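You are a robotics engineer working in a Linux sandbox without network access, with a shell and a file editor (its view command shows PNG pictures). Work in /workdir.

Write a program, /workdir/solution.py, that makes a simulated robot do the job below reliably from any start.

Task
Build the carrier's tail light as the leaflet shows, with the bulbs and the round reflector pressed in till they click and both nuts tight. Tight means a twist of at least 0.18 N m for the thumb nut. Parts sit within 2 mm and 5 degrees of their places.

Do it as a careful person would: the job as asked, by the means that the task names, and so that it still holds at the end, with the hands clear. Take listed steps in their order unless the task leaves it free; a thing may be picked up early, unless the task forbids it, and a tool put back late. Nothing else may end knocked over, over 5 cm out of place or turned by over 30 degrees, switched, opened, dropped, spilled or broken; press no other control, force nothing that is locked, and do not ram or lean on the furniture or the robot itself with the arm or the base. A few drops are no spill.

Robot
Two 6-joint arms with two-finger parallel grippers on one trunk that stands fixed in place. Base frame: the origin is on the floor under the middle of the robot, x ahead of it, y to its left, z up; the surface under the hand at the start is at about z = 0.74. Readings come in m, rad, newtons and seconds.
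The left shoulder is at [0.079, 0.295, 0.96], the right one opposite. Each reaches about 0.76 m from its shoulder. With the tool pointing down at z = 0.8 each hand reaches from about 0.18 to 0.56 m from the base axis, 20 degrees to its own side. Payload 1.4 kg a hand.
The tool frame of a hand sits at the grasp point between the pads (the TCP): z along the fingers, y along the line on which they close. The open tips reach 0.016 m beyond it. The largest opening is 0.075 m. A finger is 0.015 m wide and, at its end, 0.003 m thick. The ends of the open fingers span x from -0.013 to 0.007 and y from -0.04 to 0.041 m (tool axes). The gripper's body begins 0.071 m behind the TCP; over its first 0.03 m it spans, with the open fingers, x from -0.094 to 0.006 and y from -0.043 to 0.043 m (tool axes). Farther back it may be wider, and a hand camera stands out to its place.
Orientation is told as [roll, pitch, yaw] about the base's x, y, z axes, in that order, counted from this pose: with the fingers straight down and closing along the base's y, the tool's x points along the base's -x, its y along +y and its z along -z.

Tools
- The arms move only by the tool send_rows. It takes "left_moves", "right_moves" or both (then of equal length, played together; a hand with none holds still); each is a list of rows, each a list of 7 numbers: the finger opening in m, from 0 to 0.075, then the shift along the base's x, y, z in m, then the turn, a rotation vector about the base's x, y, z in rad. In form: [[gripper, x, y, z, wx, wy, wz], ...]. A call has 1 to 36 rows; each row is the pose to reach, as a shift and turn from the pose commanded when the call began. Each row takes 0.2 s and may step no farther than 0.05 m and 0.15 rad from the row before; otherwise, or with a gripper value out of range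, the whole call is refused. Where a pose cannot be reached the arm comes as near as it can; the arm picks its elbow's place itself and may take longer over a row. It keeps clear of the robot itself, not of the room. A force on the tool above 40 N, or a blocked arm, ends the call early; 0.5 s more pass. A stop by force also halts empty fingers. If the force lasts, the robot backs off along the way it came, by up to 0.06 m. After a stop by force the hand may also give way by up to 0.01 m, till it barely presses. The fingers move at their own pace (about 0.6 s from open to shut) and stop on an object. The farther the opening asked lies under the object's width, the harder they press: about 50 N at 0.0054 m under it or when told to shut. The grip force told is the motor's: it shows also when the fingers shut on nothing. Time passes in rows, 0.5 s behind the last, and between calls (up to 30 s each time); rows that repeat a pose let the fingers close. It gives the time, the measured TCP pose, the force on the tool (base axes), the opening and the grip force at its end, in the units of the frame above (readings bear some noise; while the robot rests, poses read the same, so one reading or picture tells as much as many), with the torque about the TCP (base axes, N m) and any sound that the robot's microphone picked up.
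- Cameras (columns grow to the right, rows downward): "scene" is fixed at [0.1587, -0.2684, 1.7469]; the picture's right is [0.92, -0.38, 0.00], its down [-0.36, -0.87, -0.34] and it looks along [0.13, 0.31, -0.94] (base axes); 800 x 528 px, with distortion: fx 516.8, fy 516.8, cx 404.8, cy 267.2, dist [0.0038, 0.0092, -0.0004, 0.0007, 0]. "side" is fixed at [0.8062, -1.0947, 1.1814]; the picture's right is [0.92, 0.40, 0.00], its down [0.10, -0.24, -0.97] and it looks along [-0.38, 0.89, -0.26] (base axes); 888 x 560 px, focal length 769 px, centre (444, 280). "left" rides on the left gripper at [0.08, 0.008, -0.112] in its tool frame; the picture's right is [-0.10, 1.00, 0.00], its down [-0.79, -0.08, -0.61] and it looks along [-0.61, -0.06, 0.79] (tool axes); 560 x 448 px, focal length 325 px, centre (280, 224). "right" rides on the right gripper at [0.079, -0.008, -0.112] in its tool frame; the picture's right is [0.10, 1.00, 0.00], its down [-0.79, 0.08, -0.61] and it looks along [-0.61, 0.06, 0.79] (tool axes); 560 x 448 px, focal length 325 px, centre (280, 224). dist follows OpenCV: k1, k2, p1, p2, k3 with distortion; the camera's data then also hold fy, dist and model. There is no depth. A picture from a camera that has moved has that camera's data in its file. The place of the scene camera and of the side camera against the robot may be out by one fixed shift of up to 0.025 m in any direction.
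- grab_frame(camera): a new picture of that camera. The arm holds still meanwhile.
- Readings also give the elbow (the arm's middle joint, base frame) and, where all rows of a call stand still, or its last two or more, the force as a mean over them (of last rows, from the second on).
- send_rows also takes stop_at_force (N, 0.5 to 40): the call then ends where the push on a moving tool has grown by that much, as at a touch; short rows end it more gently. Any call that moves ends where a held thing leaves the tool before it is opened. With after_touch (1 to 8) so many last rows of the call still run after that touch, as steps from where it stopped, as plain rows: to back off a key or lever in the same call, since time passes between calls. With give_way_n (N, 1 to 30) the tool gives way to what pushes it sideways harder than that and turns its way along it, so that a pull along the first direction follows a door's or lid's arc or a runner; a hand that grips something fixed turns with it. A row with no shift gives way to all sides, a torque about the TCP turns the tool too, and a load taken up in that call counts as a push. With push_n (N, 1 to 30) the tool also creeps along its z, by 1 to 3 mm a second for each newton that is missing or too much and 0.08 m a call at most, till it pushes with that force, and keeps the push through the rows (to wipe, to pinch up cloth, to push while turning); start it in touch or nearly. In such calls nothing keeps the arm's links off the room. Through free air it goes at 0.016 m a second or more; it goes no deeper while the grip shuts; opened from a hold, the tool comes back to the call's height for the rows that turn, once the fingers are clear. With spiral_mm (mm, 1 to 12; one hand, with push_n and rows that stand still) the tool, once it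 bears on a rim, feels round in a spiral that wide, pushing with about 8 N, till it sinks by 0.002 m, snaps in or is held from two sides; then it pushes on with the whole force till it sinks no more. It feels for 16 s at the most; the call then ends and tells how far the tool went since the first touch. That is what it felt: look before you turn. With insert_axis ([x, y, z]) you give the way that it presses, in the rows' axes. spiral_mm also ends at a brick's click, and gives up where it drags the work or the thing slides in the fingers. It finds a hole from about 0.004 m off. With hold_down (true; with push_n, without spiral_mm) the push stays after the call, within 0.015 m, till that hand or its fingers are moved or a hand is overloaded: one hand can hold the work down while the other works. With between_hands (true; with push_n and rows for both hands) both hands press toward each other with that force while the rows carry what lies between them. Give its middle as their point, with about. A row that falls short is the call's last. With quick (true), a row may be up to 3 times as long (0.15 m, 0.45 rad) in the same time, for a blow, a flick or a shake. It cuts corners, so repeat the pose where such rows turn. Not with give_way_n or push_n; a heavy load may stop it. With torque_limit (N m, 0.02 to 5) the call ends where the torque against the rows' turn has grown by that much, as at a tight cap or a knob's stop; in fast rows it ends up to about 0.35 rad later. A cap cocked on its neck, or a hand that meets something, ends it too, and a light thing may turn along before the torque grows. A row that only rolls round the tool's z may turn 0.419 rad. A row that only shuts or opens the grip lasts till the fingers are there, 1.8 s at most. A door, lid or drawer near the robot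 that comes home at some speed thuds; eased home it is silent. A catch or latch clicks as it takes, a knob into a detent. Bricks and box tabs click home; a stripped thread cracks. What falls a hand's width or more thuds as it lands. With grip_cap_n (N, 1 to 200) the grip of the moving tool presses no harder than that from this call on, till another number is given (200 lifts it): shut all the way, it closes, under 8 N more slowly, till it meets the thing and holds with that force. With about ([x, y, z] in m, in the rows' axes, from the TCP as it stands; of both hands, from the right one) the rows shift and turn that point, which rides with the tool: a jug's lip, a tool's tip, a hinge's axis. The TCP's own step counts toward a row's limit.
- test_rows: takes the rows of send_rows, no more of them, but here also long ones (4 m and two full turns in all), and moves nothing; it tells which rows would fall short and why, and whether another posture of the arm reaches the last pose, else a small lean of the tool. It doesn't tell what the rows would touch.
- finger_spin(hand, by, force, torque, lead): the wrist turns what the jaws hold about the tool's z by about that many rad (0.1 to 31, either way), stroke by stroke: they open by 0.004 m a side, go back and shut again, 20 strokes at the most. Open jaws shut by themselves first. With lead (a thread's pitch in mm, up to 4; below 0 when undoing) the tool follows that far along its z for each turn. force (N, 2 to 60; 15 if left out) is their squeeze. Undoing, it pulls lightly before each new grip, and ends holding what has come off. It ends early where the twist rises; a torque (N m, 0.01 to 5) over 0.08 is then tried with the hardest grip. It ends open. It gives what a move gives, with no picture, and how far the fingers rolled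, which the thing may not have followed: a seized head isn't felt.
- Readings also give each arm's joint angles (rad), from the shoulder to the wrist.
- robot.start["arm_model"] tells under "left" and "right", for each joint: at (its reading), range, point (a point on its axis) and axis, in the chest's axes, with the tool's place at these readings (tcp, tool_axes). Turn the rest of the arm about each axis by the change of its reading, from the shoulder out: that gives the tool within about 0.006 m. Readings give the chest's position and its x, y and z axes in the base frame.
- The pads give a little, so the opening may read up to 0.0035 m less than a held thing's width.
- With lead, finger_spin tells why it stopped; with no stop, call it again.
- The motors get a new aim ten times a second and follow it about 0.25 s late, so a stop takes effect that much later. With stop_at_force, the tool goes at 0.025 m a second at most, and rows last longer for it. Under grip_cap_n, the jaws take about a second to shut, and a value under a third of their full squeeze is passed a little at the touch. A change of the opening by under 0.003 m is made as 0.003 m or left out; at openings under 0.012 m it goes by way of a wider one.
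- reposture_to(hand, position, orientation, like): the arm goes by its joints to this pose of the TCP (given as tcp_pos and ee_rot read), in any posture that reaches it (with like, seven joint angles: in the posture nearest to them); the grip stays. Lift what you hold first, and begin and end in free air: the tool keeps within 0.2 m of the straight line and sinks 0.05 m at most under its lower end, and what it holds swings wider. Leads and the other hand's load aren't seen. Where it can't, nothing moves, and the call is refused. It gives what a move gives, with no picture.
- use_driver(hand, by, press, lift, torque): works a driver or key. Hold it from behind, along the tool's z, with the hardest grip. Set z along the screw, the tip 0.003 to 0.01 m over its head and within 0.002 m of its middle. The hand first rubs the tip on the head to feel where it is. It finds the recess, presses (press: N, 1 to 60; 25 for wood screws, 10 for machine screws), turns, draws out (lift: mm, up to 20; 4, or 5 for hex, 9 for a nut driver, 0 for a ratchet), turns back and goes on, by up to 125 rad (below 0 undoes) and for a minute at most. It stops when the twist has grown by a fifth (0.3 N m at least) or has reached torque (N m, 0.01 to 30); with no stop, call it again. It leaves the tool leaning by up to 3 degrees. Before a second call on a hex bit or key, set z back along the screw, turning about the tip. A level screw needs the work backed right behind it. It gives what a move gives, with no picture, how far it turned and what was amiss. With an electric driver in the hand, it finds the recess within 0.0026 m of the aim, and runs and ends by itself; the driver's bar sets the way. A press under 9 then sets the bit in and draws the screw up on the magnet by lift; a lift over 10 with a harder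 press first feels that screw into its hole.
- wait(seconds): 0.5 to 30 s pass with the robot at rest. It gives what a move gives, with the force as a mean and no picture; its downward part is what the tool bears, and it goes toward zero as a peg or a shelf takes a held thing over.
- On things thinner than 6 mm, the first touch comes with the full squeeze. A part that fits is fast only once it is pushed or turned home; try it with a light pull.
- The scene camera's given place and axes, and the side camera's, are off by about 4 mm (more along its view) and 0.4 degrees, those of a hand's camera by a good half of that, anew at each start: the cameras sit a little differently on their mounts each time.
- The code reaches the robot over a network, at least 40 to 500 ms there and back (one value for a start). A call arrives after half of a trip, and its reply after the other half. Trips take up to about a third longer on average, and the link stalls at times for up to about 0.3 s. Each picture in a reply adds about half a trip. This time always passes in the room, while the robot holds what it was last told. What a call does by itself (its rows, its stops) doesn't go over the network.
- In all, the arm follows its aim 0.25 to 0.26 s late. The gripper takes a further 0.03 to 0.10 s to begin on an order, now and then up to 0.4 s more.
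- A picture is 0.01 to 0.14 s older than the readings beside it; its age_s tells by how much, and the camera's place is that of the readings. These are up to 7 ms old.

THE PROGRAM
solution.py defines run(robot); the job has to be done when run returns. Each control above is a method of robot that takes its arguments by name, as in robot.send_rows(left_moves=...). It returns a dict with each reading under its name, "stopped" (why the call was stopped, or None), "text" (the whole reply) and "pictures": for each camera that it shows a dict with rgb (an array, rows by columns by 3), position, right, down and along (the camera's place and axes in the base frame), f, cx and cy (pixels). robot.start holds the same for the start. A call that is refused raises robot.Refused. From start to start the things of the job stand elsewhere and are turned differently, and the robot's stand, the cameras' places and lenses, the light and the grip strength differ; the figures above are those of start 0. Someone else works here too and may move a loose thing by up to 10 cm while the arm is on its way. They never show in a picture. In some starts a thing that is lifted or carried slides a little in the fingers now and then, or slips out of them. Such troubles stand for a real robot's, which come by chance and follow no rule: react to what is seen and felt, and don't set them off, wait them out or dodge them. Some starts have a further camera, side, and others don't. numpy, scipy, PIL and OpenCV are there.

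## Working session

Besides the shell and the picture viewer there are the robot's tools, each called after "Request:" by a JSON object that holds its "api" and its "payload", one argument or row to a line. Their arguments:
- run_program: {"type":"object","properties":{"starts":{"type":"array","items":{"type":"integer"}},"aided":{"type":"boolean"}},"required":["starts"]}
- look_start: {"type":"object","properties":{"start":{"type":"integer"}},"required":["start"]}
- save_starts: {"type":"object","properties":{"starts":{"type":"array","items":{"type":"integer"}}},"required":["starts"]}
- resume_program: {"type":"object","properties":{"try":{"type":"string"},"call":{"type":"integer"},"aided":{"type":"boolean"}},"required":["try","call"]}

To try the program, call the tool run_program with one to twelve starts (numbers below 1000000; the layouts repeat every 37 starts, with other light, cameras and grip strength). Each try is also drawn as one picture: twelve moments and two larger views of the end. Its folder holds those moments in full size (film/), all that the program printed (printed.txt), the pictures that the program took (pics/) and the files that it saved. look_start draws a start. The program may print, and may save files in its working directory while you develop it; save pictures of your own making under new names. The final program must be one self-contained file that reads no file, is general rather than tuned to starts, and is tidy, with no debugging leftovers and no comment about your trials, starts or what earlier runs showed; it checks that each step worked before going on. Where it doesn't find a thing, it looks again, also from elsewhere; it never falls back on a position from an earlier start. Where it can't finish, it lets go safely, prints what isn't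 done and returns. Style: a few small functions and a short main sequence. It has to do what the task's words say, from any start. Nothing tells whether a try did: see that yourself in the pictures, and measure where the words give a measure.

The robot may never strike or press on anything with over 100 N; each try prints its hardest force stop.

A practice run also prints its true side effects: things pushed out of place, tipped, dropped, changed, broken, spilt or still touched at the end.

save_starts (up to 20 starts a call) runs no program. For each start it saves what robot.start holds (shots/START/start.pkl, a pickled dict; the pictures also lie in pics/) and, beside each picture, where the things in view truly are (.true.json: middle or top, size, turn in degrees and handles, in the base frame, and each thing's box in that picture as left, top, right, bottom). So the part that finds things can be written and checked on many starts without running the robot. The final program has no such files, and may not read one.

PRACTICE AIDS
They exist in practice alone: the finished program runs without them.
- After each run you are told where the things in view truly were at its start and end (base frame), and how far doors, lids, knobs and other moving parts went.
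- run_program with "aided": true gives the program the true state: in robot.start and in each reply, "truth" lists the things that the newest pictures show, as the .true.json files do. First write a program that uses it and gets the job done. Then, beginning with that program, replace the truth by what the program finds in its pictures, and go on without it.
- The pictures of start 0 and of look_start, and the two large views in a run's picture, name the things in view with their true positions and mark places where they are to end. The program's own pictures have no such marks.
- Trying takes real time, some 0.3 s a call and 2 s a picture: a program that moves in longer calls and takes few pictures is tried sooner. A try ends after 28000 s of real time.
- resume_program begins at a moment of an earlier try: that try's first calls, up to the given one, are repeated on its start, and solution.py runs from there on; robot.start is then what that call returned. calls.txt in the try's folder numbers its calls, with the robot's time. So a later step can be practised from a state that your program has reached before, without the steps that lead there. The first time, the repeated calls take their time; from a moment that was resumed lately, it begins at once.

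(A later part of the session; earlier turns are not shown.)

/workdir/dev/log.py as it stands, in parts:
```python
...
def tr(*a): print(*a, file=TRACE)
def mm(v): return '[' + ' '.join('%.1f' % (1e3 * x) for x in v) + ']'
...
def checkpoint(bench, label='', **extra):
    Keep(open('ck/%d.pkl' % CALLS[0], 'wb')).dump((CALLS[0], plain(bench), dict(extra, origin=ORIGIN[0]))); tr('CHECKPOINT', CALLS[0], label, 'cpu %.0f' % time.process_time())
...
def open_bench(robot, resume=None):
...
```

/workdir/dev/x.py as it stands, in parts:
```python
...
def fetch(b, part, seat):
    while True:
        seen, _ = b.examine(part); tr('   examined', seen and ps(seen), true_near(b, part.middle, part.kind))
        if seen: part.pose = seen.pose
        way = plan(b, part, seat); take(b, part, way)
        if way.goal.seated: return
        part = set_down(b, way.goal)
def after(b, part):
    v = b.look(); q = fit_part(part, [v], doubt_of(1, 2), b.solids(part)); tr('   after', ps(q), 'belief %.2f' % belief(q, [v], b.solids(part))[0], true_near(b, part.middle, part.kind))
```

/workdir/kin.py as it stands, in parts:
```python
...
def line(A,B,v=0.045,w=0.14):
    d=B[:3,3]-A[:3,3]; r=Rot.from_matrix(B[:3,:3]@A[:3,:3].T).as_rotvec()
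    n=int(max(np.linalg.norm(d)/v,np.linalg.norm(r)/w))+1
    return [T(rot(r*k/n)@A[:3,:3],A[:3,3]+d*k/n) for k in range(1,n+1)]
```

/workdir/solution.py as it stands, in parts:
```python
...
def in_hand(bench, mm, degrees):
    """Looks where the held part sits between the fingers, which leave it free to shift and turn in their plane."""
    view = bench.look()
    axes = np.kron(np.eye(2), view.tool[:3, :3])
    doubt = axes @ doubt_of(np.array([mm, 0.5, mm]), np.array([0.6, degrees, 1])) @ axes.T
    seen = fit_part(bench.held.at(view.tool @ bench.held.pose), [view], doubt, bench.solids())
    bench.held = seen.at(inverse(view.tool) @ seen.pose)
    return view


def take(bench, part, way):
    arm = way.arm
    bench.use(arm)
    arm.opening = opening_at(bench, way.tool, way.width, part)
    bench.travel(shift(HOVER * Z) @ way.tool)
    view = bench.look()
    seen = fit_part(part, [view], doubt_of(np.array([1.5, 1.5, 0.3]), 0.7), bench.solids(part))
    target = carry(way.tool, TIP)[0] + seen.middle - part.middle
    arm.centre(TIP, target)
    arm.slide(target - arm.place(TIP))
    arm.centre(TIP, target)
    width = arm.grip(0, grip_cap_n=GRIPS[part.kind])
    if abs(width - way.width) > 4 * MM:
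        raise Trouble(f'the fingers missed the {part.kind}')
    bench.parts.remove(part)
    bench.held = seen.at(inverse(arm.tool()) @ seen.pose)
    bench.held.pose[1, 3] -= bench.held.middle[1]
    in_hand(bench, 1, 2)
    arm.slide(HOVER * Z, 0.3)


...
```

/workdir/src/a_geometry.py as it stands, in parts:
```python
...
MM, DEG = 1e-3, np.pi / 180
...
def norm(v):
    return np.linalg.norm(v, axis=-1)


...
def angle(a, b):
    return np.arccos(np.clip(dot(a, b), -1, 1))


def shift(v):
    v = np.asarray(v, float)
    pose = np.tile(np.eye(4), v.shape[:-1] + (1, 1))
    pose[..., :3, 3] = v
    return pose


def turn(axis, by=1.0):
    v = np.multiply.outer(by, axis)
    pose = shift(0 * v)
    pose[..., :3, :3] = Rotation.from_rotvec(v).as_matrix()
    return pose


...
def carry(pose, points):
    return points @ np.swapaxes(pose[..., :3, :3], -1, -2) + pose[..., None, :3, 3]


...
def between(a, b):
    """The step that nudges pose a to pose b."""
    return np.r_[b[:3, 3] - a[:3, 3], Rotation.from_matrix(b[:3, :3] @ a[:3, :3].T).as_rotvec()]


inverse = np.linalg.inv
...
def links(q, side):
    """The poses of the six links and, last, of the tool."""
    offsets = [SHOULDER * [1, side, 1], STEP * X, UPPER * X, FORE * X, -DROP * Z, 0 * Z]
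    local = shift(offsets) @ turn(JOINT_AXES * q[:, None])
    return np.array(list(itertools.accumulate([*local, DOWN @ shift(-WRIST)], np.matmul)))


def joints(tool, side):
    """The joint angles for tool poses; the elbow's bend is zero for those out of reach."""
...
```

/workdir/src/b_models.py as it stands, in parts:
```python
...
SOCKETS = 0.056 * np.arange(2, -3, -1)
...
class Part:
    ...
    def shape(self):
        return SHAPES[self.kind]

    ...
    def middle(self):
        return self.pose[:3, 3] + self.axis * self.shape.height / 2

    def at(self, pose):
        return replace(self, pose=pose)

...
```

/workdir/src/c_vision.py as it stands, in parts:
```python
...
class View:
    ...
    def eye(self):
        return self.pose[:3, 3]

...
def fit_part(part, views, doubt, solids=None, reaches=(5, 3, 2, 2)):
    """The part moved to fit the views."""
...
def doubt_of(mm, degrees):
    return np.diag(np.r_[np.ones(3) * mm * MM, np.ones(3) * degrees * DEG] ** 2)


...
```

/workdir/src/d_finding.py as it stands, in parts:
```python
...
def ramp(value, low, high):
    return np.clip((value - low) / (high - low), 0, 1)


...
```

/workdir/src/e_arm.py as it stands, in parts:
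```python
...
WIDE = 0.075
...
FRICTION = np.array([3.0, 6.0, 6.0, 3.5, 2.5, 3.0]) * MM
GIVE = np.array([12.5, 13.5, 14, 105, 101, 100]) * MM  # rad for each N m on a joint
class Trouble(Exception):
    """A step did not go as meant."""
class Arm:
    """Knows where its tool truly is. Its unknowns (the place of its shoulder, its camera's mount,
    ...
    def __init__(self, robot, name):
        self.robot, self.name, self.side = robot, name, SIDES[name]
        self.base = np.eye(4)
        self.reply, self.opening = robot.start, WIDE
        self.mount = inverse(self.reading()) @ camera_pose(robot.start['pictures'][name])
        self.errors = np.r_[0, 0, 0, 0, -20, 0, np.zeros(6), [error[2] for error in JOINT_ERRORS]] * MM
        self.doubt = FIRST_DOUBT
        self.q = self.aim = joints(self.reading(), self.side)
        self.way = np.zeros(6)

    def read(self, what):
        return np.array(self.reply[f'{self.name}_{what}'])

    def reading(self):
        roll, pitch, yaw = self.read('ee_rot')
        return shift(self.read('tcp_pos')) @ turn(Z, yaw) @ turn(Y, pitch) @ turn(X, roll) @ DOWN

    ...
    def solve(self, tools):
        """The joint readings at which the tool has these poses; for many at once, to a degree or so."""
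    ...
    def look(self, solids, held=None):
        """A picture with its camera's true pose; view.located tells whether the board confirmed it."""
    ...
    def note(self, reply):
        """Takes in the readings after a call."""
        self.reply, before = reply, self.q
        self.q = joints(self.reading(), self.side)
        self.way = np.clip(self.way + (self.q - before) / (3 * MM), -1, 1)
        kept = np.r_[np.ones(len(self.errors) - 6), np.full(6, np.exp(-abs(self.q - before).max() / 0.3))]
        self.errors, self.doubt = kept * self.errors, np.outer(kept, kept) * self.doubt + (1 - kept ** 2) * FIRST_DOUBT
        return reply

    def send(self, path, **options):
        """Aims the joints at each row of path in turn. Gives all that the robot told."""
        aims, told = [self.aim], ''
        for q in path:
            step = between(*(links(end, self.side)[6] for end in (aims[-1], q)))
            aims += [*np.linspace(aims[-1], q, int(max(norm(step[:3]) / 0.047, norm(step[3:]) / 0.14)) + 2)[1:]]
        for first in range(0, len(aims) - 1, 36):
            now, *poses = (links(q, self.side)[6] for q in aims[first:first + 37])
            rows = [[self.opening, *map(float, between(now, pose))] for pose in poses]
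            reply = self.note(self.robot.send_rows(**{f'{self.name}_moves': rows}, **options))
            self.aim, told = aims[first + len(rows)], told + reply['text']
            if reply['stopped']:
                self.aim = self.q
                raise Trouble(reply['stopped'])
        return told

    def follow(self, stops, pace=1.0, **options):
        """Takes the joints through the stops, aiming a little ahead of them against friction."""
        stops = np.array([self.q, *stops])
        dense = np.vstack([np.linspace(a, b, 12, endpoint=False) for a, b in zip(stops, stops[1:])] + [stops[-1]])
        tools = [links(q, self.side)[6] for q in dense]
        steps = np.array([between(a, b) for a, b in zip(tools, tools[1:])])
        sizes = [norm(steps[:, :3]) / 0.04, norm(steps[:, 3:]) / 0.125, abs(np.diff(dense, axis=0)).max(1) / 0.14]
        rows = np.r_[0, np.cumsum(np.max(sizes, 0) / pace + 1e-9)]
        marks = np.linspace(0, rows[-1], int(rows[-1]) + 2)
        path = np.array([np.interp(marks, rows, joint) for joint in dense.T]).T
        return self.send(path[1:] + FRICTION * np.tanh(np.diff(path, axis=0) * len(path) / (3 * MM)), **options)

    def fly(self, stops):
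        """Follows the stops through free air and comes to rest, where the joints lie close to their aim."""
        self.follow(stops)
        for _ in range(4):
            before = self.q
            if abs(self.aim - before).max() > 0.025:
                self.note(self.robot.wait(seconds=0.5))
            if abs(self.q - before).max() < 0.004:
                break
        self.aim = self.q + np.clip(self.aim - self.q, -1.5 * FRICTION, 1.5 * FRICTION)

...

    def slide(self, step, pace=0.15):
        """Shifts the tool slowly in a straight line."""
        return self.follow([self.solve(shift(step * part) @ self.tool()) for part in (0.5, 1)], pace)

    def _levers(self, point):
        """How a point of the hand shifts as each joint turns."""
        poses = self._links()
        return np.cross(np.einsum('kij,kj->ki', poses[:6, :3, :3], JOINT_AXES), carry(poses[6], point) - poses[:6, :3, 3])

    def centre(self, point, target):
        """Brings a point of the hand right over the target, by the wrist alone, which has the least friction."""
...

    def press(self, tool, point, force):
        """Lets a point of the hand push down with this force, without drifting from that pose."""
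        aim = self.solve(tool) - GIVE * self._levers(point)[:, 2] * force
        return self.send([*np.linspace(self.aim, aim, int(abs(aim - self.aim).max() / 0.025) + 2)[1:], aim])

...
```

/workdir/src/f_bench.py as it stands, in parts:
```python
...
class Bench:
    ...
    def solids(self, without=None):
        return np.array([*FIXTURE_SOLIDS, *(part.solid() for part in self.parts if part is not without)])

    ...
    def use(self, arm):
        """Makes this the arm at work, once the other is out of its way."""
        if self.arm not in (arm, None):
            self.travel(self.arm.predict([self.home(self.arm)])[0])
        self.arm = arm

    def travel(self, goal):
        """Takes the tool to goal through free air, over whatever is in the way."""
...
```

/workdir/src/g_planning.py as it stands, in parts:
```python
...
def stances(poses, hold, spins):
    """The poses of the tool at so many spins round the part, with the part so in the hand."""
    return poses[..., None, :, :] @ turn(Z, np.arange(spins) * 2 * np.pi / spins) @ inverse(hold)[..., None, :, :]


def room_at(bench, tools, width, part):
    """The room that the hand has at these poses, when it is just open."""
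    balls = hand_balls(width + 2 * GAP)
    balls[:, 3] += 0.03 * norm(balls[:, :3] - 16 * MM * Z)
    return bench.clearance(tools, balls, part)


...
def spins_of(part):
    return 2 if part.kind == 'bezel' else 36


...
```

```bash
cd /workdir && cat src/f_bench.py src/g_planning.py; cat dev/log.py dev/x.py dev/e1.py dev/e2.py build.py
```

```text
from e_arm import *


# ------------------------------------------------------------------ the bench: what stands where, and moving about it

SURE = {'lens': 0.45, 'reflector': 0.45, 'nut': 0.27, 'bulb': 0.36, 'cup': 0.25}


class Bench:
    def __init__(self, robot):
        self.robot = robot
        self.arms = [Arm(robot, name) for name in SIDES]
        self.arm = self.held = None
        self.parts, self.room = [], list(FURNITURE)

    def start(self):
        """Clears the fixed camera's view and finds the board and the leaflet in it."""
        for arm in self.arms:
            arm.fly([self.home(arm)])
        scene = self.robot.grab_frame(camera='scene')['pictures']['scene']
        base = find_board(scene)
        for arm in self.arms:
            arm.base = base
        view = View(scene, base @ camera_pose(scene))
        locate_camera(view, doubt_of(5, 0.5), FIXTURE_SOLIDS)
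        leaflet = find_flat('leaflet', [view], np.arange(0.12, 0.34, 0.004), np.arange(-0.16, 0.16, 0.004), 0.746,
                            np.arange(-24, 25, 1.5))
        self.room += [leaflet.solid(), [*base[:2, 3], 0.165, 0.42, np.arctan2(*base[1::-1, 0]), 0, 0.875, 0]]
        self.parts = [Part('bezel', shift([0.097, 0, 0.759]))]

    def home(self, arm):
        return joints(shift([0.26, 0.47 * arm.side, 0.99]) @ turn(Z, 0.5 * arm.side) @ DOWN, arm.side)

    def solids(self, without=None):
        return np.array([*FIXTURE_SOLIDS, *(part.solid() for part in self.parts if part is not without)])

    def clearance(self, tools, balls, without=None):
        """For each tool pose, the least distance (up to 25 mm) from the balls that ride with it to anything else."""
        points = carry(tools, balls[:, :3])
        gaps = np.full(points.shape[:-1], 0.025, np.float32)
        x, y, z = np.moveaxis(points, -1, 0).astype(np.float32, order='C')
        radii = np.broadcast_to(balls[:, 3].astype(np.float32), x.shape)
        for solid in np.array([*self.room, *self.solids(without)], np.float32):
            reach, top = norm(solid[2:4]) + solid[5] + 0.025, solid[6] + solid[2] * solid[7] + 0.025
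            near = (z - radii < top) & (np.maximum(abs(x - solid[0]), abs(y - solid[1])) - radii < reach)
            gaps[near] = np.minimum(gaps[near], distance(points[near], solid[None])[:, 0] - radii[near])
        return gaps.min(-1)

    def balls(self, arm):
        return np.vstack([hand_balls(max(arm.opening, arm.read('grip_width')))] + [part.balls() for part in [self.held] if part])

    def use(self, arm):
        """Makes this the arm at work, once the other is out of its way."""
        if self.arm not in (arm, None):
            self.travel(self.arm.predict([self.home(self.arm)])[0])
        self.arm = arm

    def travel(self, goal):
        """Takes the tool to goal through free air, over whatever is in the way."""
        arm, balls = self.arm, self.balls(self.arm)
        here, options = arm.tool(), []
        need = min(22 * MM, self.clearance(np.array([here, goal]), balls).min() - MM)

        def raised(tool, height):
            inward = unit((carry(arm.base, SHOULDER * [1, arm.side, 1])[0] - tool[:3, 3]) * [1, 1, 0])
            rise = max(height - tool[2, 3], 0)
            tools = shift(rise * (Z + np.outer([0, 0.3, 0.6, 1, 1.5], inward))) @ tool
            usable = (joint_room(arm.solve(tools)) > 0) & (self.clearance(tools, balls) >= need)
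            return [tools[usable.argmax()]] if rise and usable.any() else []

        for height in (0, 0.84, 0.87, 0.91, 0.96, 1.02):
            stops = [arm.solve(tool) for tool in (*raised(here, height), *raised(goal, height), goal)]
            path = np.vstack([np.linspace(a, b, 14) for a, b in zip([arm.q, *stops], stops)])
            options.append((self.clearance(arm.predict(path), balls).min(), stops))
            if options[-1][0] >= need:
                break
        arm.fly(max(options, key=lambda option: option[0])[1])

    def look(self):
        return self.arm.look(self.solids(), self.held)

    def look_at(self, point, away, arms=None, unlike=()):
        """A view of the point from about that far, as steep as an arm can get it, and not from where
        the views in unlike were taken."""
        leans = itertools.product(np.arange(-180, 180, 15), (-30, -15, 0, 15, 30, 45), (-20, 0, 20))
        attitudes = np.array([turn(Z, a * DEG) @ turn(Y, -b * DEG) @ turn(X, c * DEG) @ DOWN for a, b, c in leans])
        options = []
        for arm, extra in itertools.product(arms or self.arms, (0, 0.04)):
            aim = carry(arm.camera(), (away + extra) * Z - 0.75 * (away + extra - 0.2) * Y)[0]
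            tools = shift(point) @ attitudes @ shift(-aim)
            q, sight = arm.solve(tools), unit((tools @ arm.camera())[:, :3, 3] - point)
            cost = angle(sight, Z) + 0.2 * abs(q - arm.q).max(1) + 0.1 * abs(q[:, 5]) + 0.25 * (arm is not self.arm)
            for view in unlike:
                cost += 3 * np.maximum(0.55 - angle(sight, unit(view.eye - point)), 0)
            usable = np.flatnonzero((joint_room(q) > 0.06) & (q[:, 2] > 0.4))
            usable = usable[self.clearance(tools[usable], self.balls(arm)) > 20 * MM]
            options += [(cost[k] + 8 * extra, arm, tools[k]) for k in usable]
        if not options:
            return None
        _, arm, tool = min(options, key=lambda option: option[0])
        self.use(arm)
        self.travel(tool)
        return self.look()

    def survey(self, aside=0.0):
        """Views of the whole bench, each place in two or more."""
        views = []
        for arm in self.arms:
            places = [(-0.06, 0.1), (-0.18, 0.1), (-0.18, 0.31), (-0.06, 0.33), (0.06, 0.31), (0.18, 0.29),
                      (0.18, 0.1), (0.06, 0.1), (-0.06, 0.1)]
            views += [self.look_at(np.array([x + aside, (y - aside) * arm.side, BOARD]), 0.33, [arm]) for x, y in places][1:]
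        return [view for view in views if view and view.located]

    def places(self):
        """Where on the board and the table round it a loose part may lie."""
        places = grid(np.arange(-0.25, 0.32, 0.003), np.arange(-0.44, 0.44, 0.003), 0)
        places[:, 2] = ground(places)
        for solid in np.array([*self.room, *self.solids()])[:, None]:
            places = places[distance(places + 0.012 * Z, solid)[:, 0] > MM]
        return places

    def examine(self, part):
        """The part as two close views show it, which is None if it isn't there; and those views."""
        views = []
        for _ in range(2):
            views += filter(None, [self.look_at(part.middle, 0.2, views and [self.arm], views)])
        score, seen = identify(part.kind, part.colour, part.middle, views, self.solids(part))
        return seen if score > SURE[part.kind] else None, views

    def take_stock(self, views, places):
        """Adds to the known parts those missing ones that the views show, after a closer look where in doubt."""
        for (kind, colour), (count, _) in KIT.items():
            def missing():
                return count - sum((part.kind, part.colour) == (kind, colour) for part in self.parts)
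            if not missing():
                continue
            for score, part in search(kind, colour, places, views, self.parts, 3 * missing() + 4):
                if missing() and score < SURE[kind] + 0.1:
                    part = self.examine(part)[0]
                if missing() and part and distance(part.middle, self.solids()[len(FIXTURE_SOLIDS):]).min() > 4 * MM:
                    self.parts.append(part)
from f_bench import *


# ------------------------------------------------------------------ choosing how to hold a part, and with which arm

# Where the fingers take each kind: the height along its axis and its width there.
WAISTS = {'cup': (18.5, 36.6), 'bulb': (27.5, 18.6), 'lens': (38, 45.4), 'nut': (14.5, 24.4), 'reflector': (13.5, 40),
          'bezel': (5, 58)}
# The tilts (degrees) at which a part falls back upright when let go, and those at which it stays lying.
SET_DOWN = {'cup': ((0, 7.5, 15), (72,)), 'bulb': ((0, 5, 10), (90,)), 'lens': ((0, 7.5, 15), (93,)),
            'nut': ((0, 7.5, 15), (90,)), 'reflector': ((0,), (25,)), 'bezel': ((0,), ())}
HOVER, GAP = 30 * MM, 2.5 * MM


@dataclass
class Holds:
    """The ways to hold one kind of part: its pose in the hand, the width between the fingers, the hand's
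    lean against its axis, and a cost for being less firm."""
    poses: np.ndarray
    widths: np.ndarray
    leans: np.ndarray
    costs: np.ndarray


@lru_cache
def holds(kind):
    waist, width = np.array(WAISTS[kind]) * MM
    grips = [(shift(-waist * Z), width, np.arange(-180, 180, 5) * DEG, 0)]
    if kind == 'bezel':
        grips = [(turn(Z, np.pi / 2) @ shift([0, along, -waist]), width, np.arange(-30, 31, 5) * DEG, 15 * abs(along))
                 for along in np.arange(-3, 4) * 0.028]
    if kind == 'bulb':
        length = SHAPES[kind].height
        grips += [(turn(X, np.pi / 2) @ shift(-length / 2 * Z), length, np.arange(-180, 180, 10) * DEG, 1)]
    rows = [(shift([-MM, 0, depth]) @ DOWN @ turn(Y, lean) @ grip, width, lean, cost + 60 * (depth - 7 * MM))
            for grip, width, leans, cost in grips for lean in leans for depth in np.array([12.5, 10, 7.5]) * MM]
    return Holds(*map(np.array, zip(*rows)))


def stances(poses, hold, spins):
    """The poses of the tool at so many spins round the part, with the part so in the hand."""
    return poses[..., None, :, :] @ turn(Z, np.arange(spins) * 2 * np.pi / spins) @ inverse(hold)[..., None, :, :]


def room_at(bench, tools, width, part):
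    """The room that the hand has at these poses, when it is just open."""
    balls = hand_balls(width + 2 * GAP)
    balls[:, 3] += 0.03 * norm(balls[:, :3] - 16 * MM * Z)
    return bench.clearance(tools, balls, part)


def efforts(bench, part, tools, widths):
    """How awkward each of the tool poses is for each arm; infinite where it can't be had."""
    costs, downward = np.full((2, *tools.shape[:-2]), np.inf), tools[..., 2, 2] < -0.45
    for side, arm in enumerate(bench.arms):
        q, above = arm.solve(tools[downward]), arm.solve(shift(HOVER * Z) @ tools[downward])
        slack, bend = np.minimum(joint_room(q), joint_room(above)), np.minimum(q[:, 2], above[:, 2])
        cost = 0.5 * ramp(slack, 0.15, 0.02) + 1.5 * ramp(bend, 0.9, 0.2) ** 2 + 0.05 * abs(q[:, 5]) + 0.2 * q[:, 4] ** 2
        costs[side, downward] = np.where((slack > 0.02) & (bend > 0.22), cost, np.inf)
    for width in set(widths):
        usable = np.isfinite(costs).any(0) & (widths == width)[:, None]
        room = room_at(bench, tools[usable], width, part)
        costs[:, usable] += np.where(room > 0, ramp(room, 8 * MM, 0) ** 2 + ramp(room, 1.5 * MM, 0), np.inf)
    return costs


def spins_of(part):
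    return 2 if part.kind == 'bezel' else 36


def free_spots(bench, part, count=5):
    """Roomy, level places on the board, well apart."""
    places = grid(np.arange(-0.16, 0.115, 0.01), np.arange(-0.3, 0.301, 0.01), BOARD)
    room, spots = distance(places + 0.5 * MM * Z, np.array([*bench.room[1:], *bench.solids(part)[1:]])).min(1), []
    merit = np.where(room > max(part.shape.radius, 0.018) + 6 * MM, np.minimum(room, 0.06) - 0.03 * norm(places[:, :2]), 0)
    while len(spots) < count and merit.max() > 0:
        spots.append(places[merit.argmax()])
        merit[norm(places - spots[-1]) < 0.09] = 0
    return spots


def stopovers(bench, part):
    """Where the part may be set down to be taken anew. For each place: the poses that lead to it lying
    there, the cost of putting it in each with each arm and hold, and that of taking it again."""
    ways, (righting, lying) = holds(part.kind), SET_DOWN[part.kind]
    for spot in free_spots(bench, part):
        poses = np.array([[resting(part.kind, spot, tilt * DEG, heading * DEG).pose for heading in range(0, 360, 20)]
                          for tilt in righting + lying])
        costs = efforts(bench, part, stances(poses[:, :, None], ways.poses, 2), ways.widths).min(-1)
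        upright = costs[:, :len(righting)] + np.array(righting)[:, None, None] / 12
        yield np.concatenate(poses[:len(righting)]), np.concatenate(upright.swapaxes(0, 1), 1), costs[:, 0].min(1)
        for k, heading in itertools.product(range(len(righting), len(poses)), range(poses.shape[1])):
            yield poses[k, [heading]], costs[:, k, [heading]], costs[:, k, heading]


@dataclass
class Plan:
    cost: float
    arm: Arm
    hold: np.ndarray
    width: float
    tool: np.ndarray
    goal: Part


def plan(bench, part, seat):
    """How to take the part to its seat or, if that is awkward, to a place from where it goes better."""
    ways = holds(part.kind)
    tools = stances(part.pose, ways.poses, spins_of(part))
    picking = efforts(bench, part, tools, ways.widths)
    onward = efforts(bench, part, stances(seat.pose, ways.poses, spins_of(part)), ways.widths).min(-1)
    onward += ways.leans ** 2 * {'nut': 100, 'bulb': 6}.get(part.kind, 3) + np.where(ways.widths == ways.widths[0], 0, np.inf)
    taking, goals = picking.min(-1) + ways.costs, np.full(onward.shape, seat)
    stops = list(stopovers(bench, part)) if (taking + onward).min() > 2.5 and part.kind != 'bezel' else []
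    for poses, putting, retaking in stops * 3:
        by_stop = putting.min(1) + 1.5 + (retaking + ways.costs + onward).min()
        for side, k in np.argwhere(by_stop < onward):
            onward[side, k], goals[side, k] = by_stop[side, k], part.at(poses[putting[side, :, k].argmin()])
    side, k = np.unravel_index((taking + onward).argmin(), onward.shape)
    return Plan((taking + onward)[side, k], bench.arms[side], ways.poses[k], ways.widths[k],
                tools[k, picking[side, k].argmin()], goals[side, k])
import os, pickle, re, time, traceback, sys
np.set_printoptions(precision=1, suppress=True, linewidth=200)
os.makedirs('views', exist_ok=True); os.makedirs('ck', exist_ok=True)
TRACE = open('trace.txt', 'w', buffering=1)
CALLS = [0]; TRUTH = [None]; ORIGIN = [None]; LAGS = open('lags.txt', 'w', buffering=1)
def tr(*a): print(*a, file=TRACE)
def mm(v): return '[' + ' '.join('%.1f' % (1e3 * x) for x in v) + ']'
def ps(p): return '%s%s ax(%.1f %.1f)' % (p.kind, mm(p.pose[:3, 3]), *np.arcsin(p.axis[:2]) / DEG)
class Counted:
    def __init__(s, robot): s.r, s.start, s.Refused, s.bench = robot, robot.start, robot.Refused, None
    def __getattr__(s, name):
        def call(**kw):
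            reply = getattr(s.r, name)(**kw); CALLS[0] += 1
            if reply.get('truth'): TRUTH[0] = reply['truth']
            if name != 'grab_frame' and 'clock' in reply:
                h = kw.get('hand') or ('left' if 'left_moves' in kw else 'right' if 'right_moves' in kw else s.bench.arm.name if s.bench and s.bench.arm else 'right')
                rows = kw.get(h + '_moves', [])
                opts = {k: (np.round(v, 2).tolist() if k != 'hand' else v) for k, v in kw.items() if not k.endswith('_moves')}
                extra = [l for l in reply['text'].split('\n') if not re.match(r'(clock|left[_ ]|right[_ ]|chest|truth)', l)]
                tr(' #%d %.0fs %s %s n%d %s %s tcp%s F%s w%.1f/%.0f' % (CALLS[0], reply['clock'], name[:6], h[0], len(rows), mm(rows[-1][1:4]) if rows else '', opts or '', mm(reply[h + '_tcp_pos']), np.array(reply[h + '_contact_force']), 1e3 * reply[h + '_grip_width'], reply[h + '_gripper_force']), re.sub(r'the force on the tool changed by as much as was asked; the commanded pose now lies[^|]*', 'TOUCH ', ' | '.join(extra))[:400])
            return reply
        return call
_look = Arm.look
def look_logged(self, solids, held=None):
    prior = self.tool() @ self.camera()
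    v = _look(self, solids, held)
    v.number = CALLS[0]
    pickle.dump(dict(png=cv2.imencode('.jpg', v.rgb, [1, 97])[1], open=cv2.imencode('.png', v.open)[1], f=v.f, centre=v.centre, pose=v.pose, tool=v.tool, located=v.located, arm=self.name, q=self.q, errors=self.errors, width=float(self.read('grip_width')), held=held and (held.kind, held.pose), prior=prior, clock=self.reply['clock'], truth=TRUTH[0], solids=solids,
        parts=[(p.kind, p.pose, p.colour, p.seated) for p in self.robot.bench.parts]), open('views/%d.pkl' % v.number, 'wb'))
    tr(' #%d look %s' % (v.number, self.name[0]), 'ok' if v.located else 'UNLOCATED', 'tool', mm(v.tool[:3, 3]), 'corr', mm((v.tool - prior @ inverse(self.camera()))[:3, 3]), 'n', len(getattr(v, 'found', ())), '%.2f' % np.mean(getattr(v, 'found', 0)))
    return v
Arm.look = look_logged
class Keep(pickle.Pickler):
    def persistent_id(s, o): return 'robot' if isinstance(o, Counted) else None
def checkpoint(bench, label='', **extra):
    Keep(open('ck/%d.pkl' % CALLS[0], 'wb')).dump((CALLS[0], plain(bench), dict(extra, origin=ORIGIN[0]))); tr('CHECKPOINT', CALLS[0], label, 'cpu %.0f' % time.process_time())
def plain(b):
    P = lambda p: p and (p.kind, p.pose, p.colour, p.seated)
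    arms = [{k: v for k, v in vars(a).items() if k != 'robot'} for a in b.arms]
    for a in arms: a['reply'] = {k: v for k, v in a['reply'].items() if k != 'pictures'}
    return dict(arms=arms, arm=b.arm and b.arms.index(b.arm), held=P(b.held), parts=[P(p) for p in b.parts], room=b.room)
def open_bench(robot, resume=None):
    robot = Counted(robot)
    if not resume:
        ORIGIN[0] = next((np.array(t['centre']) * [1, 1, 0] - [.097, 0, 0] for t in robot.start.get('truth', []) if t['name'] == 'lens bezel'), np.zeros(3))
        robot.bench = Bench(robot); return robot.bench
    CALLS[0], d, extra = pickle.load(open(resume, 'rb'))
    b = robot.bench = Bench.__new__(Bench); b.robot = robot; b.arms = []
    for a in d['arms']:
        arm = Arm.__new__(Arm); vars(arm).update(a, robot=robot); b.arms.append(arm); arm.aim = a.get('aim', a['q'] + a.get('lag', 0))
    b.arm = None if d['arm'] is None else b.arms[d['arm']]
    b.held = d['held'] and Part(*d['held']); b.parts = [Part(*p) for p in d['parts']]; b.room = d['room']; b.extra = extra; ORIGIN[0] = extra.get('origin', np.array([.373, .02, 0]))
    return b
def true_near(b, point, kind=''):
    o = ORIGIN[0]
    T = [dict(t, at=np.array(t['centre']) - o) for t in TRUTH[0] or []]
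    return ['%s%s t%d z%s' % (t['name'].split()[-1], mm(t['at']), t['tilt'], t['foot_top_z']) for t in T if norm(t['at'] - point) < .035 and t['name'].endswith(kind)]
_send = Arm.send
def send_logged(self, path, **o):
    q0, a0 = self.q, self.aim; r = _send(self, path, **o)
    print(CALLS[0], self.side, len(path), sys._getframe(1).f_code.co_name, sys._getframe(2).f_code.co_name, *np.r_[q0, a0, self.aim, self.q].round(5), file=LAGS); return r
Arm.send = send_logged
def foot(b): tr('   foot', ps(b.held.at(b.arm.tool() @ b.held.pose)))
def near(b, kind, x, y): return min((p for p in b.parts if p.kind == kind and not p.seated), key=lambda p: norm(p.middle[:2] - np.array([x, y]) * MM))
_in_hand = in_hand
def in_hand(b, *a):
    old = b.held; v = _in_hand(b, *a); w = b.held.at(v.tool @ b.held.pose)
    tr('   in hand', ps(b.held), 'moved', mm(b.held.middle - old.middle), 'belief %.2f' % belief(w, [v], b.solids())[0], 'world', ps(w), 'mid', mm(w.middle), true_near(b, w.middle, w.kind)); return v
_lower = lower
def lower(b, t):
    _lower(b, t); tr('   lowered to', mm(t), 'miss', mm(b.arm.place(b.held.pose[:3, 3]) - t))
_plan = plan
def plan(b, p, s):
    w = _plan(b, p, s); tr('PLAN', ps(p), p.colour, '->', ps(w.goal), w.arm.name, 'cost %.1f lean %.0f depth %.1f' % (w.cost, np.arctan2(w.hold[0, 2], -w.hold[2, 2]) / DEG, 1e3 * carry(w.hold, WAISTS[p.kind][0] * MM * Z)[0, 2]), 'tool z', w.tool[:3, 2].round(2).tolist()); return w
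def fetch(b, part, seat):
    while True:
        seen, _ = b.examine(part); tr('   examined', seen and ps(seen), true_near(b, part.middle, part.kind))
        if seen: part.pose = seen.pose
        way = plan(b, part, seat); take(b, part, way)
        if way.goal.seated: return
        part = set_down(b, way.goal)
def after(b, part):
    v = b.look(); q = fit_part(part, [v], doubt_of(1, 2), b.solids(part)); tr('   after', ps(q), 'belief %.2f' % belief(q, [v], b.solids(part))[0], true_near(b, part.middle, part.kind))
def run(robot):
    b = open_bench(robot)
    b.start()
    V = b.survey()
    b.take_stock(V, b.places())
    for p in b.parts: tr(ps(p), p.colour)
    checkpoint(b, 'stock')
    print(len(b.parts), CALLS, time.process_time())
def run(robot):
    b = open_bench(robot, '/workdir/runs/009_start0/ck/52.pkl'); rng = np.random.default_rng(1); D = []
    for k in range(12):
        arm = b.arms[k // 6]; b.use(arm)
        while True:
            t = shift([rng.uniform(-.05, .13), rng.uniform(-.12, .2) * arm.side, .87]) @ turn(Z, rng.uniform(-1, 1)) @ turn(Y, -rng.uniform(0, .5)) @ DOWN
            q = arm.solve(t)
            if joint_room(q) > .1 and q[2] > .6 and b.clearance(shift(-.04 * Z)[None] @ t, b.balls(arm))[0] > .01: break
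        b.travel(t); pt = .03 * Z
        def rec(l): D.append((k, l, arm.q, arm.aim, arm.place(pt), arm.read('joint angles')))
        def wait(): arm.note(b.robot.wait(seconds=.5)); rec('wait')
        rec('fly'); wait()
        arm.slide(-.02 * Z); rec('slide'); wait()
        target = arm.place(pt) + np.r_[rng.normal(0, .0012, 2), 0]
        arm.centre(pt, target); rec('centre'); tr('centre miss', mm(arm.place(pt) - target)); wait()
        t0 = arm.tool(); q0 = arm.solve(t0); a0 = arm.aim
        for j in range(1, 5):
            dq = arm.solve(shift(-.003 * j * Z) @ t0) - q0
            if k % 2: arm.send([a0 + dq])
            else: arm.send([q0 + dq + FRICTION * np.tanh(dq / j * 4 / (3 * MM))])
            rec('inc' if k % 2 else 'abs')
        wait()
    pickle.dump(D, open('D.pkl', 'wb'))
"""build.py [extra.py ...]: joins src/*.py (and extras, for practice runs) into solution.py"""
import sys,glob,re
files=sorted(glob.glob('/workdir/src/[a-z]_*.py'))+sys.argv[1:]
out=[re.sub(r'^from [a-z]_\w+ import \*\n+','',open(f).read(),flags=re.M).rstrip('\n') for f in files]
open('/workdir/solution.py','w').write('\n\n\n'.join(out)+'\n')
```

View /workdir/start0/pics/000_scene.png

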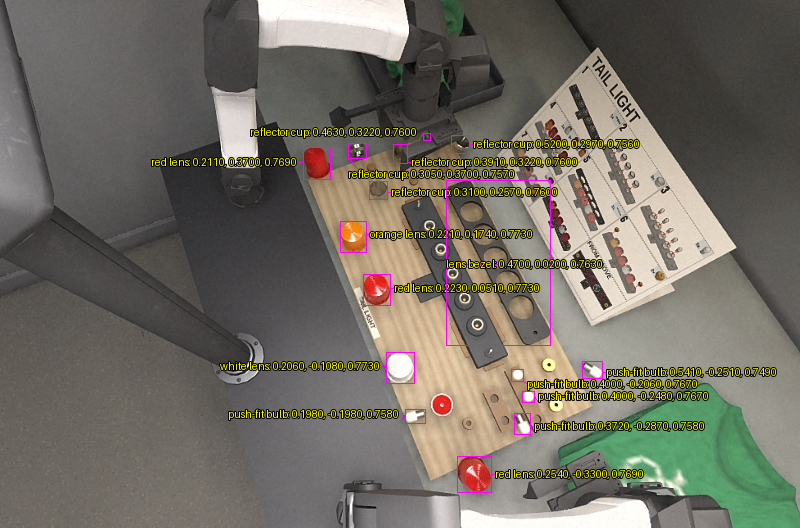

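```bash
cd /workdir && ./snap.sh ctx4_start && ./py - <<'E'
import re
p='src/e_arm.py'; s=open(p).read()
s=s.replace("""        self.way = np.zeros(6)

""","""        self.way, self.sounds = np.zeros(6), []

""",1)
s=s.replace("""        self.q = joints(self.reading(), self.side)
        self.way = np.clip""","""        self.sounds += [line for line in reply['text'].splitlines() if 'heard' in line]
        self.q = joints(self.reading(), self.side)
        self.way = np.clip""",1)
a=s.index("    def send("); b=s.index("    def fly(")
s=s[:a]+'''    def send(self, path, **options):
        """Aims the joints at each row of path in turn."""
        aims = [self.aim]
        for q in path:
            step = between(*(links(end, self.side)[6] for end in (aims[-1], q)))
            aims += [*np.linspace(aims[-1], q, int(max(norm(step[:3]) / 0.047, norm(step[3:]) / 0.14)) + 2)[1:]]
        for first in range(0, len(aims) - 1, 36):
            now, *poses = (links(q, self.side)[6] for q in aims[first:first + 37])
            rows = [[self.opening, *map(float, between(now, pose))] for pose in poses]
            reply = self.note(self.robot.send_rows(**{f'{self.name}_moves': rows}, **options))
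            self.aim = aims[first + len(rows)]
            if reply['stopped'] or 'out of reach' in reply['text']:
                self.aim = self.q
                raise Trouble(reply['stopped'] or 'a pose was out of reach')

    def follow(self, stops, pace=1.0, lead=0.0):
        """Takes the joints through the stops, aiming a little ahead of them against friction."""
        stops = np.array([self.q, *stops])
        dense = np.vstack([np.linspace(a, b, 12, endpoint=False) for a, b in zip(stops, stops[1:])] + [stops[-1]])
        tools = [links(q, self.side)[6] for q in dense]
        steps = np.array([between(a, b) for a, b in zip(tools, tools[1:])])
        sizes = [norm(steps[:, :3]) / 0.04, norm(steps[:, 3:]) / 0.125, abs(np.diff(dense, axis=0)).max(1) / 0.14]
        rows = np.r_[0, np.cumsum(np.max(sizes, 0) / pace + 1e-9)]
        marks = np.linspace(0, rows[-1], int(rows[-1]) + 2)
        path = np.array([np.interp(marks, rows, joint) for joint in dense.T]).T
        ways = np.clip(self.way + np.diff(path, axis=0) * len(path) / (3 * MM), -1, 1)
        self.send(path[1:] + FRICTION * ways + lead)

'''+s[b:]
a=s.index("    def slide("); b=s.index("    def _levers(")
s=s[:a]+'''    def slide(self, step, pace=0.12):
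        """Shifts the tool slowly in a straight line."""
        lead = np.clip(self.aim - self.q - FRICTION * self.way, -1.5 * FRICTION, 1.5 * FRICTION)
        self.follow([self.solve(shift(step * part) @ self.tool()) for part in (0.5, 1)], pace, lead)

'''+s[b:]
a=s.index("    def press(")
s=s[:a]+'''    def approach(self, point, target):
        """Lowers a point of the hand to the target in short steps, centring it before each.
        Gives the height at which it stays over the target."""
        for _ in range(8):
            self.centre(point, target)
            height = self.place(point)[2] - target[2]
            if height < MM:
                break
            self.slide(-height / np.ceil(height / (13 * MM)) * Z)
            if self.place(point)[2] - target[2] > height - 0.3 * min(height, 8 * MM):
                break
        return self.place(point)[2] - target[2]

    def press(self, tool, point, force):
        """Lets a point of the hand push down with this force, without drifting from that pose."""
        aim = self.solve(tool) - GIVE * self._levers(point)[:, 2] * force
        self.send([*np.linspace(self.aim, aim, int(abs(aim - self.aim).max() / 0.025) + 2)[1:], aim])

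    def grip(self, opening, **options):
        self.opening = float(np.clip(opening, 0, WIDE))
        self.send([self.aim] * 2, **options)
        return float(self.read('grip_width'))
'''
open(p,'w').write(s)

p='src/f_bench.py'; s=open(p).read()
s=s.replace("0.165, 0.42, np.arctan2","0.175, 0.42, np.arctan2")
open(p,'w').write(s)

p='src/g_planning.py'; s=open(p).read()
s=s.replace("HOVER, GAP = 30 * MM, 2.5 * MM\n","""# How far over its seat a part is clear of all that it goes over or into, and where it meets the close fit (mm).
ENTRIES = {'cup': (12, 11.4), 'bulb': (21, 10.4), 'lens': (29, 6.4), 'bezel': (46, 46), 'nut': (1, 0), 'reflector': (12, 8)}
HOVER, GAP = 30 * MM, 2.5 * MM
""")
s=s.replace('''def efforts(bench, part, tools, widths):''','''def hover_height(goal):
    return (ENTRIES[goal.kind][0] * goal.seated + 14) * MM


def efforts(bench, part, tools, widths, rise=HOVER):''')
s=s.replace("arm.solve(shift(HOVER * Z) @ tools[downward])","arm.solve(shift(rise * Z) @ tools[downward])")
s=s.replace("""        costs[side, downward] = np.where((slack > 0.02) & (bend > 0.22), cost, np.inf)""","""        cost += 3 * ramp(slack, 0.07, 0) + 3 * ramp(bend, 0.45, 0.14)
        costs[side, downward] = np.where((slack > 0) & (bend > 0.14), cost, np.inf)""")
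s=s.replace("np.where(room > 0, ramp(room, 8 * MM, 0) ** 2 + ramp(room, 1.5 * MM, 0), np.inf)","np.where(room > -2 * MM, ramp(room, 8 * MM, 0) ** 2 + 8 * ramp(room, 1.5 * MM, -2 * MM) ** 2, np.inf)")
s=s.replace("spins_of(part)), ways.widths).min(-1)\n    onward +=","spins_of(part)), ways.widths, hover_height(seat)).min(-1)\n    onward +=")
open(p,'w').write(s)
E
cat > src/h_skills.py <<'E'
from g_planning import *


# ------------------------------------------------------------------ taking, setting down and seating a part

GRIPS = {'cup': 20, 'bulb': 25, 'lens': 20, 'nut': 25, 'reflector': 25, 'bezel': 200}
PADS, TIPS = 12 * MM * Z, 16 * MM * Z


def opening_at(bench, tool, width, part=None):
    return min(width + 2 * GAP + np.clip(room_at(bench, tool[None], width, part)[0], -1.5 * MM, 9 * MM), WIDE)


def in_hand(bench, mm, degrees):
    """Looks where the held part sits between the fingers, which leave it free to shift and turn in their plane."""
    view = bench.look()
    axes = np.kron(np.eye(2), view.tool[:3, :3])
    doubt = axes @ doubt_of(np.array([mm, 0.5, mm]), np.array([0.6, degrees, 1])) @ axes.T
    seen = fit_part(bench.held.at(view.tool @ bench.held.pose), [view], doubt, bench.solids())
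    bench.held = seen.at(inverse(view.tool) @ seen.pose)
    return view


def take(bench, part, way):
    arm = way.arm
    bench.use(arm)
    arm.opening = opening_at(bench, way.tool, way.width, part)
    bench.travel(shift(HOVER * Z) @ way.tool)
    view = bench.look()
    seen = fit_part(part, [view], doubt_of(np.array([1.5, 1.5, 0.3]), 0.7), bench.solids(part))
    if arm.approach(PADS, carry(way.tool, PADS)[0] + seen.middle - part.middle) > 3 * MM:
        raise Trouble(f'the fingers met something above the {part.kind}')
    width = arm.grip(0, grip_cap_n=GRIPS[part.kind])
    if abs(width - way.width) > 4 * MM:
        raise Trouble(f'the fingers missed the {part.kind}')
    bench.parts.remove(part)
    bench.held, bench.width = seen.at(inverse(arm.tool()) @ seen.pose), way.width
    bench.held.pose[1, 3] -= bench.held.middle[1]
    arm.slide(HOVER * Z, 0.3)
    in_hand(bench, 1, 2)


def hover(bench, goal):
    """Carries the held part to just over the goal, set as it is to lie there."""
    arm = bench.arm
    for _ in range(3):
        tools = stances(goal.pose, bench.held.pose, spins_of(goal))
        costs = efforts(bench, bench.held, tools[None], np.array([bench.width]), hover_height(goal))[bench.arms.index(arm), 0]
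        costs += 0.1 * abs(arm.solve(tools) - arm.q).max(1)
        if np.isinf(costs.min()):
            raise Trouble(f'the {goal.kind} sits wrong in the hand')
        bench.travel(shift(hover_height(goal) * Z) @ tools[costs.argmin()])
        in_hand(bench, 1, 2)
        if angle(bench.holding().axis, goal.axis) < 2 * DEG:
            break


def let_go(bench):
    arm = bench.arm
    part, bench.held = bench.holding(), None
    arm.grip(opening_at(bench, arm.tool(), bench.width))
    bench.parts.append(part)
    arm.slide(HOVER * Z, 0.3)
    return part


def touch_down(bench, place):
    """Lowers the held part straight on until it rests; gives how far over the place that is."""
    arm, foot = bench.arm, bench.held.pose[:3, 3]
    arm.slide((place[2] - 3 * MM - arm.place(foot)[2]) * Z)
    return arm.place(foot)[2] - place[2]


def set_down(bench, goal):
    place = goal.pose[:3, 3]
    hover(bench, goal)
    bench.arm.approach(bench.held.pose[:3, 3], place + 4 * MM * Z)
    if touch_down(bench, place) > 4 * MM:
        raise Trouble(f'the {goal.kind} met something on its way down')
    return let_go(bench)


def insert(bench, seat):
    arm, place = bench.arm, seat.pose[:3, 3]
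    mouth = place + ENTRIES[seat.kind][1] * MM * Z
    hover(bench, seat)
    for aside in (0 * X, 0 * X, X, -X, Y, -Y):
        arm.approach(bench.held.pose[:3, 3], mouth + 5 * MM * Z)
        in_hand(bench, 0.3, 0.5)
        arm.centre(bench.held.pose[:3, 3], mouth + 1.2 * MM * aside)
        if touch_down(bench, place) < 2.5 * MM:
            return let_go(bench)
        arm.slide((mouth[2] + 10 * MM - bench.holding().pose[2, 3]) * Z)
    raise Trouble(f'the {seat.kind} does not go into its seat')


def press_home(bench, part):
    """Presses on the part with the shut fingertips until it clicks."""
    arm, top = bench.arm, carry(part.pose, part.shape.height * Z)[0]
    arm.grip(0)
    arm.approach(TIPS, top + 3 * MM * Z)
    tool = shift(top - arm.place(TIPS)) @ arm.tool()
    for force in (4, 10, 16, 22, 28, 34):
        if not arm.sounds:
            arm.press(tool, TIPS, force)
    arm.press(tool, TIPS, 0)
    arm.slide(20 * MM * Z, 0.3)
    return bool(arm.sounds)
E
./py - <<'E'
p='/workdir/src/f_bench.py'; s=open(p).read()
s=s.replace("self.arm = self.held = None","self.arm = self.held = self.width = None")
s=s.replace('''    def balls(self, arm):''','''    def holding(self):
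        """The held part where it now is."""
        return self.held.at(self.arm.tool() @ self.held.pose)

    def balls(self, arm):''')
open(p,'w').write(s)
p='/workdir/dev/log.py'; s=open(p).read()
s=s.replace("r'(clock|left[_ ]|right[_ ]|chest|truth)'","r'(clock|left_|right_|chest|truth)'")
s=s.replace("room=b.room)","room=b.room, width=b.width)").replace("b.room = d['room'];","b.room = d['room']; b.width = d.get('width');").replace("b.arms.append(arm);","b.arms.append(arm); arm.sounds = [];")
open(p,'w').write(s)
p='/workdir/dev/x.py'; s=open(p).read()
a=s.index("_lower = lower"); b=s.index("_plan = plan")
s=s[:a]+'''_approach = Arm.approach
def approach_logged(self, p, t):
    r = _approach(self, p, t); tr('   approached', mm(t), 'miss', mm(self.place(p) - t)); return r
Arm.approach = approach_logged
_touch_down = touch_down
def touch_down(b, t):
    before = b.holding().pose[:3, 3] - t; r = _touch_down(b, t); tr('   touched down from', mm(before), 'miss', mm(b.holding().pose[:3, 3] - t)); return r
'''+s[b:]
open(p,'w').write(s)
E
cat > dev/e2.py <<'E'
def run(robot):
    b = open_bench(robot, '/workdir/runs/015_start0/ck/203.pkl'); b.room[-1][2] = .175
    for y in SOCKETS:
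        seat = Part('bulb', shift([0, y, .770]), 'white', True)
        part = min((p for p in b.parts if p.kind == 'bulb' and not p.seated), key=lambda p: norm(p.middle - seat.middle))
        fetch(b, part, seat)
        b.arm.sounds = []
        part = insert(b, seat); after(b, part); part.pose, part.seated = seat.pose, True
        tr('CLICK', press_home(b, part)); after(b, part)
        checkpoint(b, 'bulb')
E
./py build.py dev/log.py dev/x.py dev/e2.py && ./py -c "import solution" && rm -rf views ck trace.txt lags.txt
```

```text
(no output)
```

Request:
{"api": "resume_program", "payload": {
  "try": "015_start0",
  "call": 203,
  "aided": true
}}

```text
start 0: the program ran to its end; ended at 914 s after 496 calls; force stops 0; side effects: none; picture: runs/018_start0/film.png
truly, at the start (base frame, m): reflector cup middle [0.463, 0.322, 0.76], turned -90.0 degrees; orange lens middle [0.221, 0.174, 0.773], turned 143.0 degrees; reflector cup middle [0.52, 0.297, 0.756], turned 88.0 degrees; red lens middle [0.223, 0.051, 0.773], turned 91.0 degrees; reflector cup middle [0.391, 0.322, 0.76], turned -90.0 degrees; red lens middle [0.254, -0.33, 0.769], turned -54.0 degrees; reflector cup middle [0.31, 0.257, 0.76], turned 57.0 degrees; white lens middle [0.206, -0.108, 0.773], turned 121.0 degrees; reflector cup middle [0.305, 0.37, 0.757], turned -161.0 degrees; red lens middle [0.211, 0.37, 0.769], turned 144.0 degrees; lens bezel middle [0.47, 0.02, 0.763], turned -90.0 degrees; push-fit bulb middle [0.4, -0.206, 0.767], turned -90.0 degrees; push-fit bulb middle [0.4, -0.248, 0.767], turned -90.0 degrees; push-fit bulb middle [0.541, -0.251, 0.749], turned 123.0 degrees; push-fit bulb middle [0.198, -0.198, 0.758], turned -6.0 degrees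; push-fit bulb middle [0.372, -0.287, 0.758], turned 87.0 degrees
truly, at the end (base frame, m): reflector cup middle [0.373, -0.036, 0.78], turned -141.0 degrees; orange lens middle [0.221, 0.174, 0.773], turned 143.0 degrees; reflector cup middle [0.373, 0.02, 0.78], turned 47.0 degrees; red lens middle [0.223, 0.051, 0.773], turned 91.0 degrees; reflector cup middle [0.373, 0.076, 0.78], turned -130.0 degrees; red lens middle [0.254, -0.33, 0.769], turned -54.0 degrees; reflector cup middle [0.373, 0.132, 0.78], turned 37.0 degrees; white lens middle [0.206, -0.108, 0.773], turned 121.0 degrees; reflector cup middle [0.373, -0.093, 0.78], turned 91.0 degrees; red lens middle [0.211, 0.37, 0.769], turned 144.0 degrees; lens bezel middle [0.47, 0.02, 0.763], turned -90.0 degrees; push-fit bulb middle [0.373, 0.132, 0.787], turned -168.0 degrees; push-fit bulb middle [0.373, 0.076, 0.787], turned 46.0 degrees; push-fit bulb middle [0.373, -0.092, 0.787], turned 81.0 degrees; push-fit bulb middle [0.373, 0.02, 0.787], turned -99.0 degrees; push-fit bulb middle [0.373, -0.036, 0.787], turned -26.0 degrees
```

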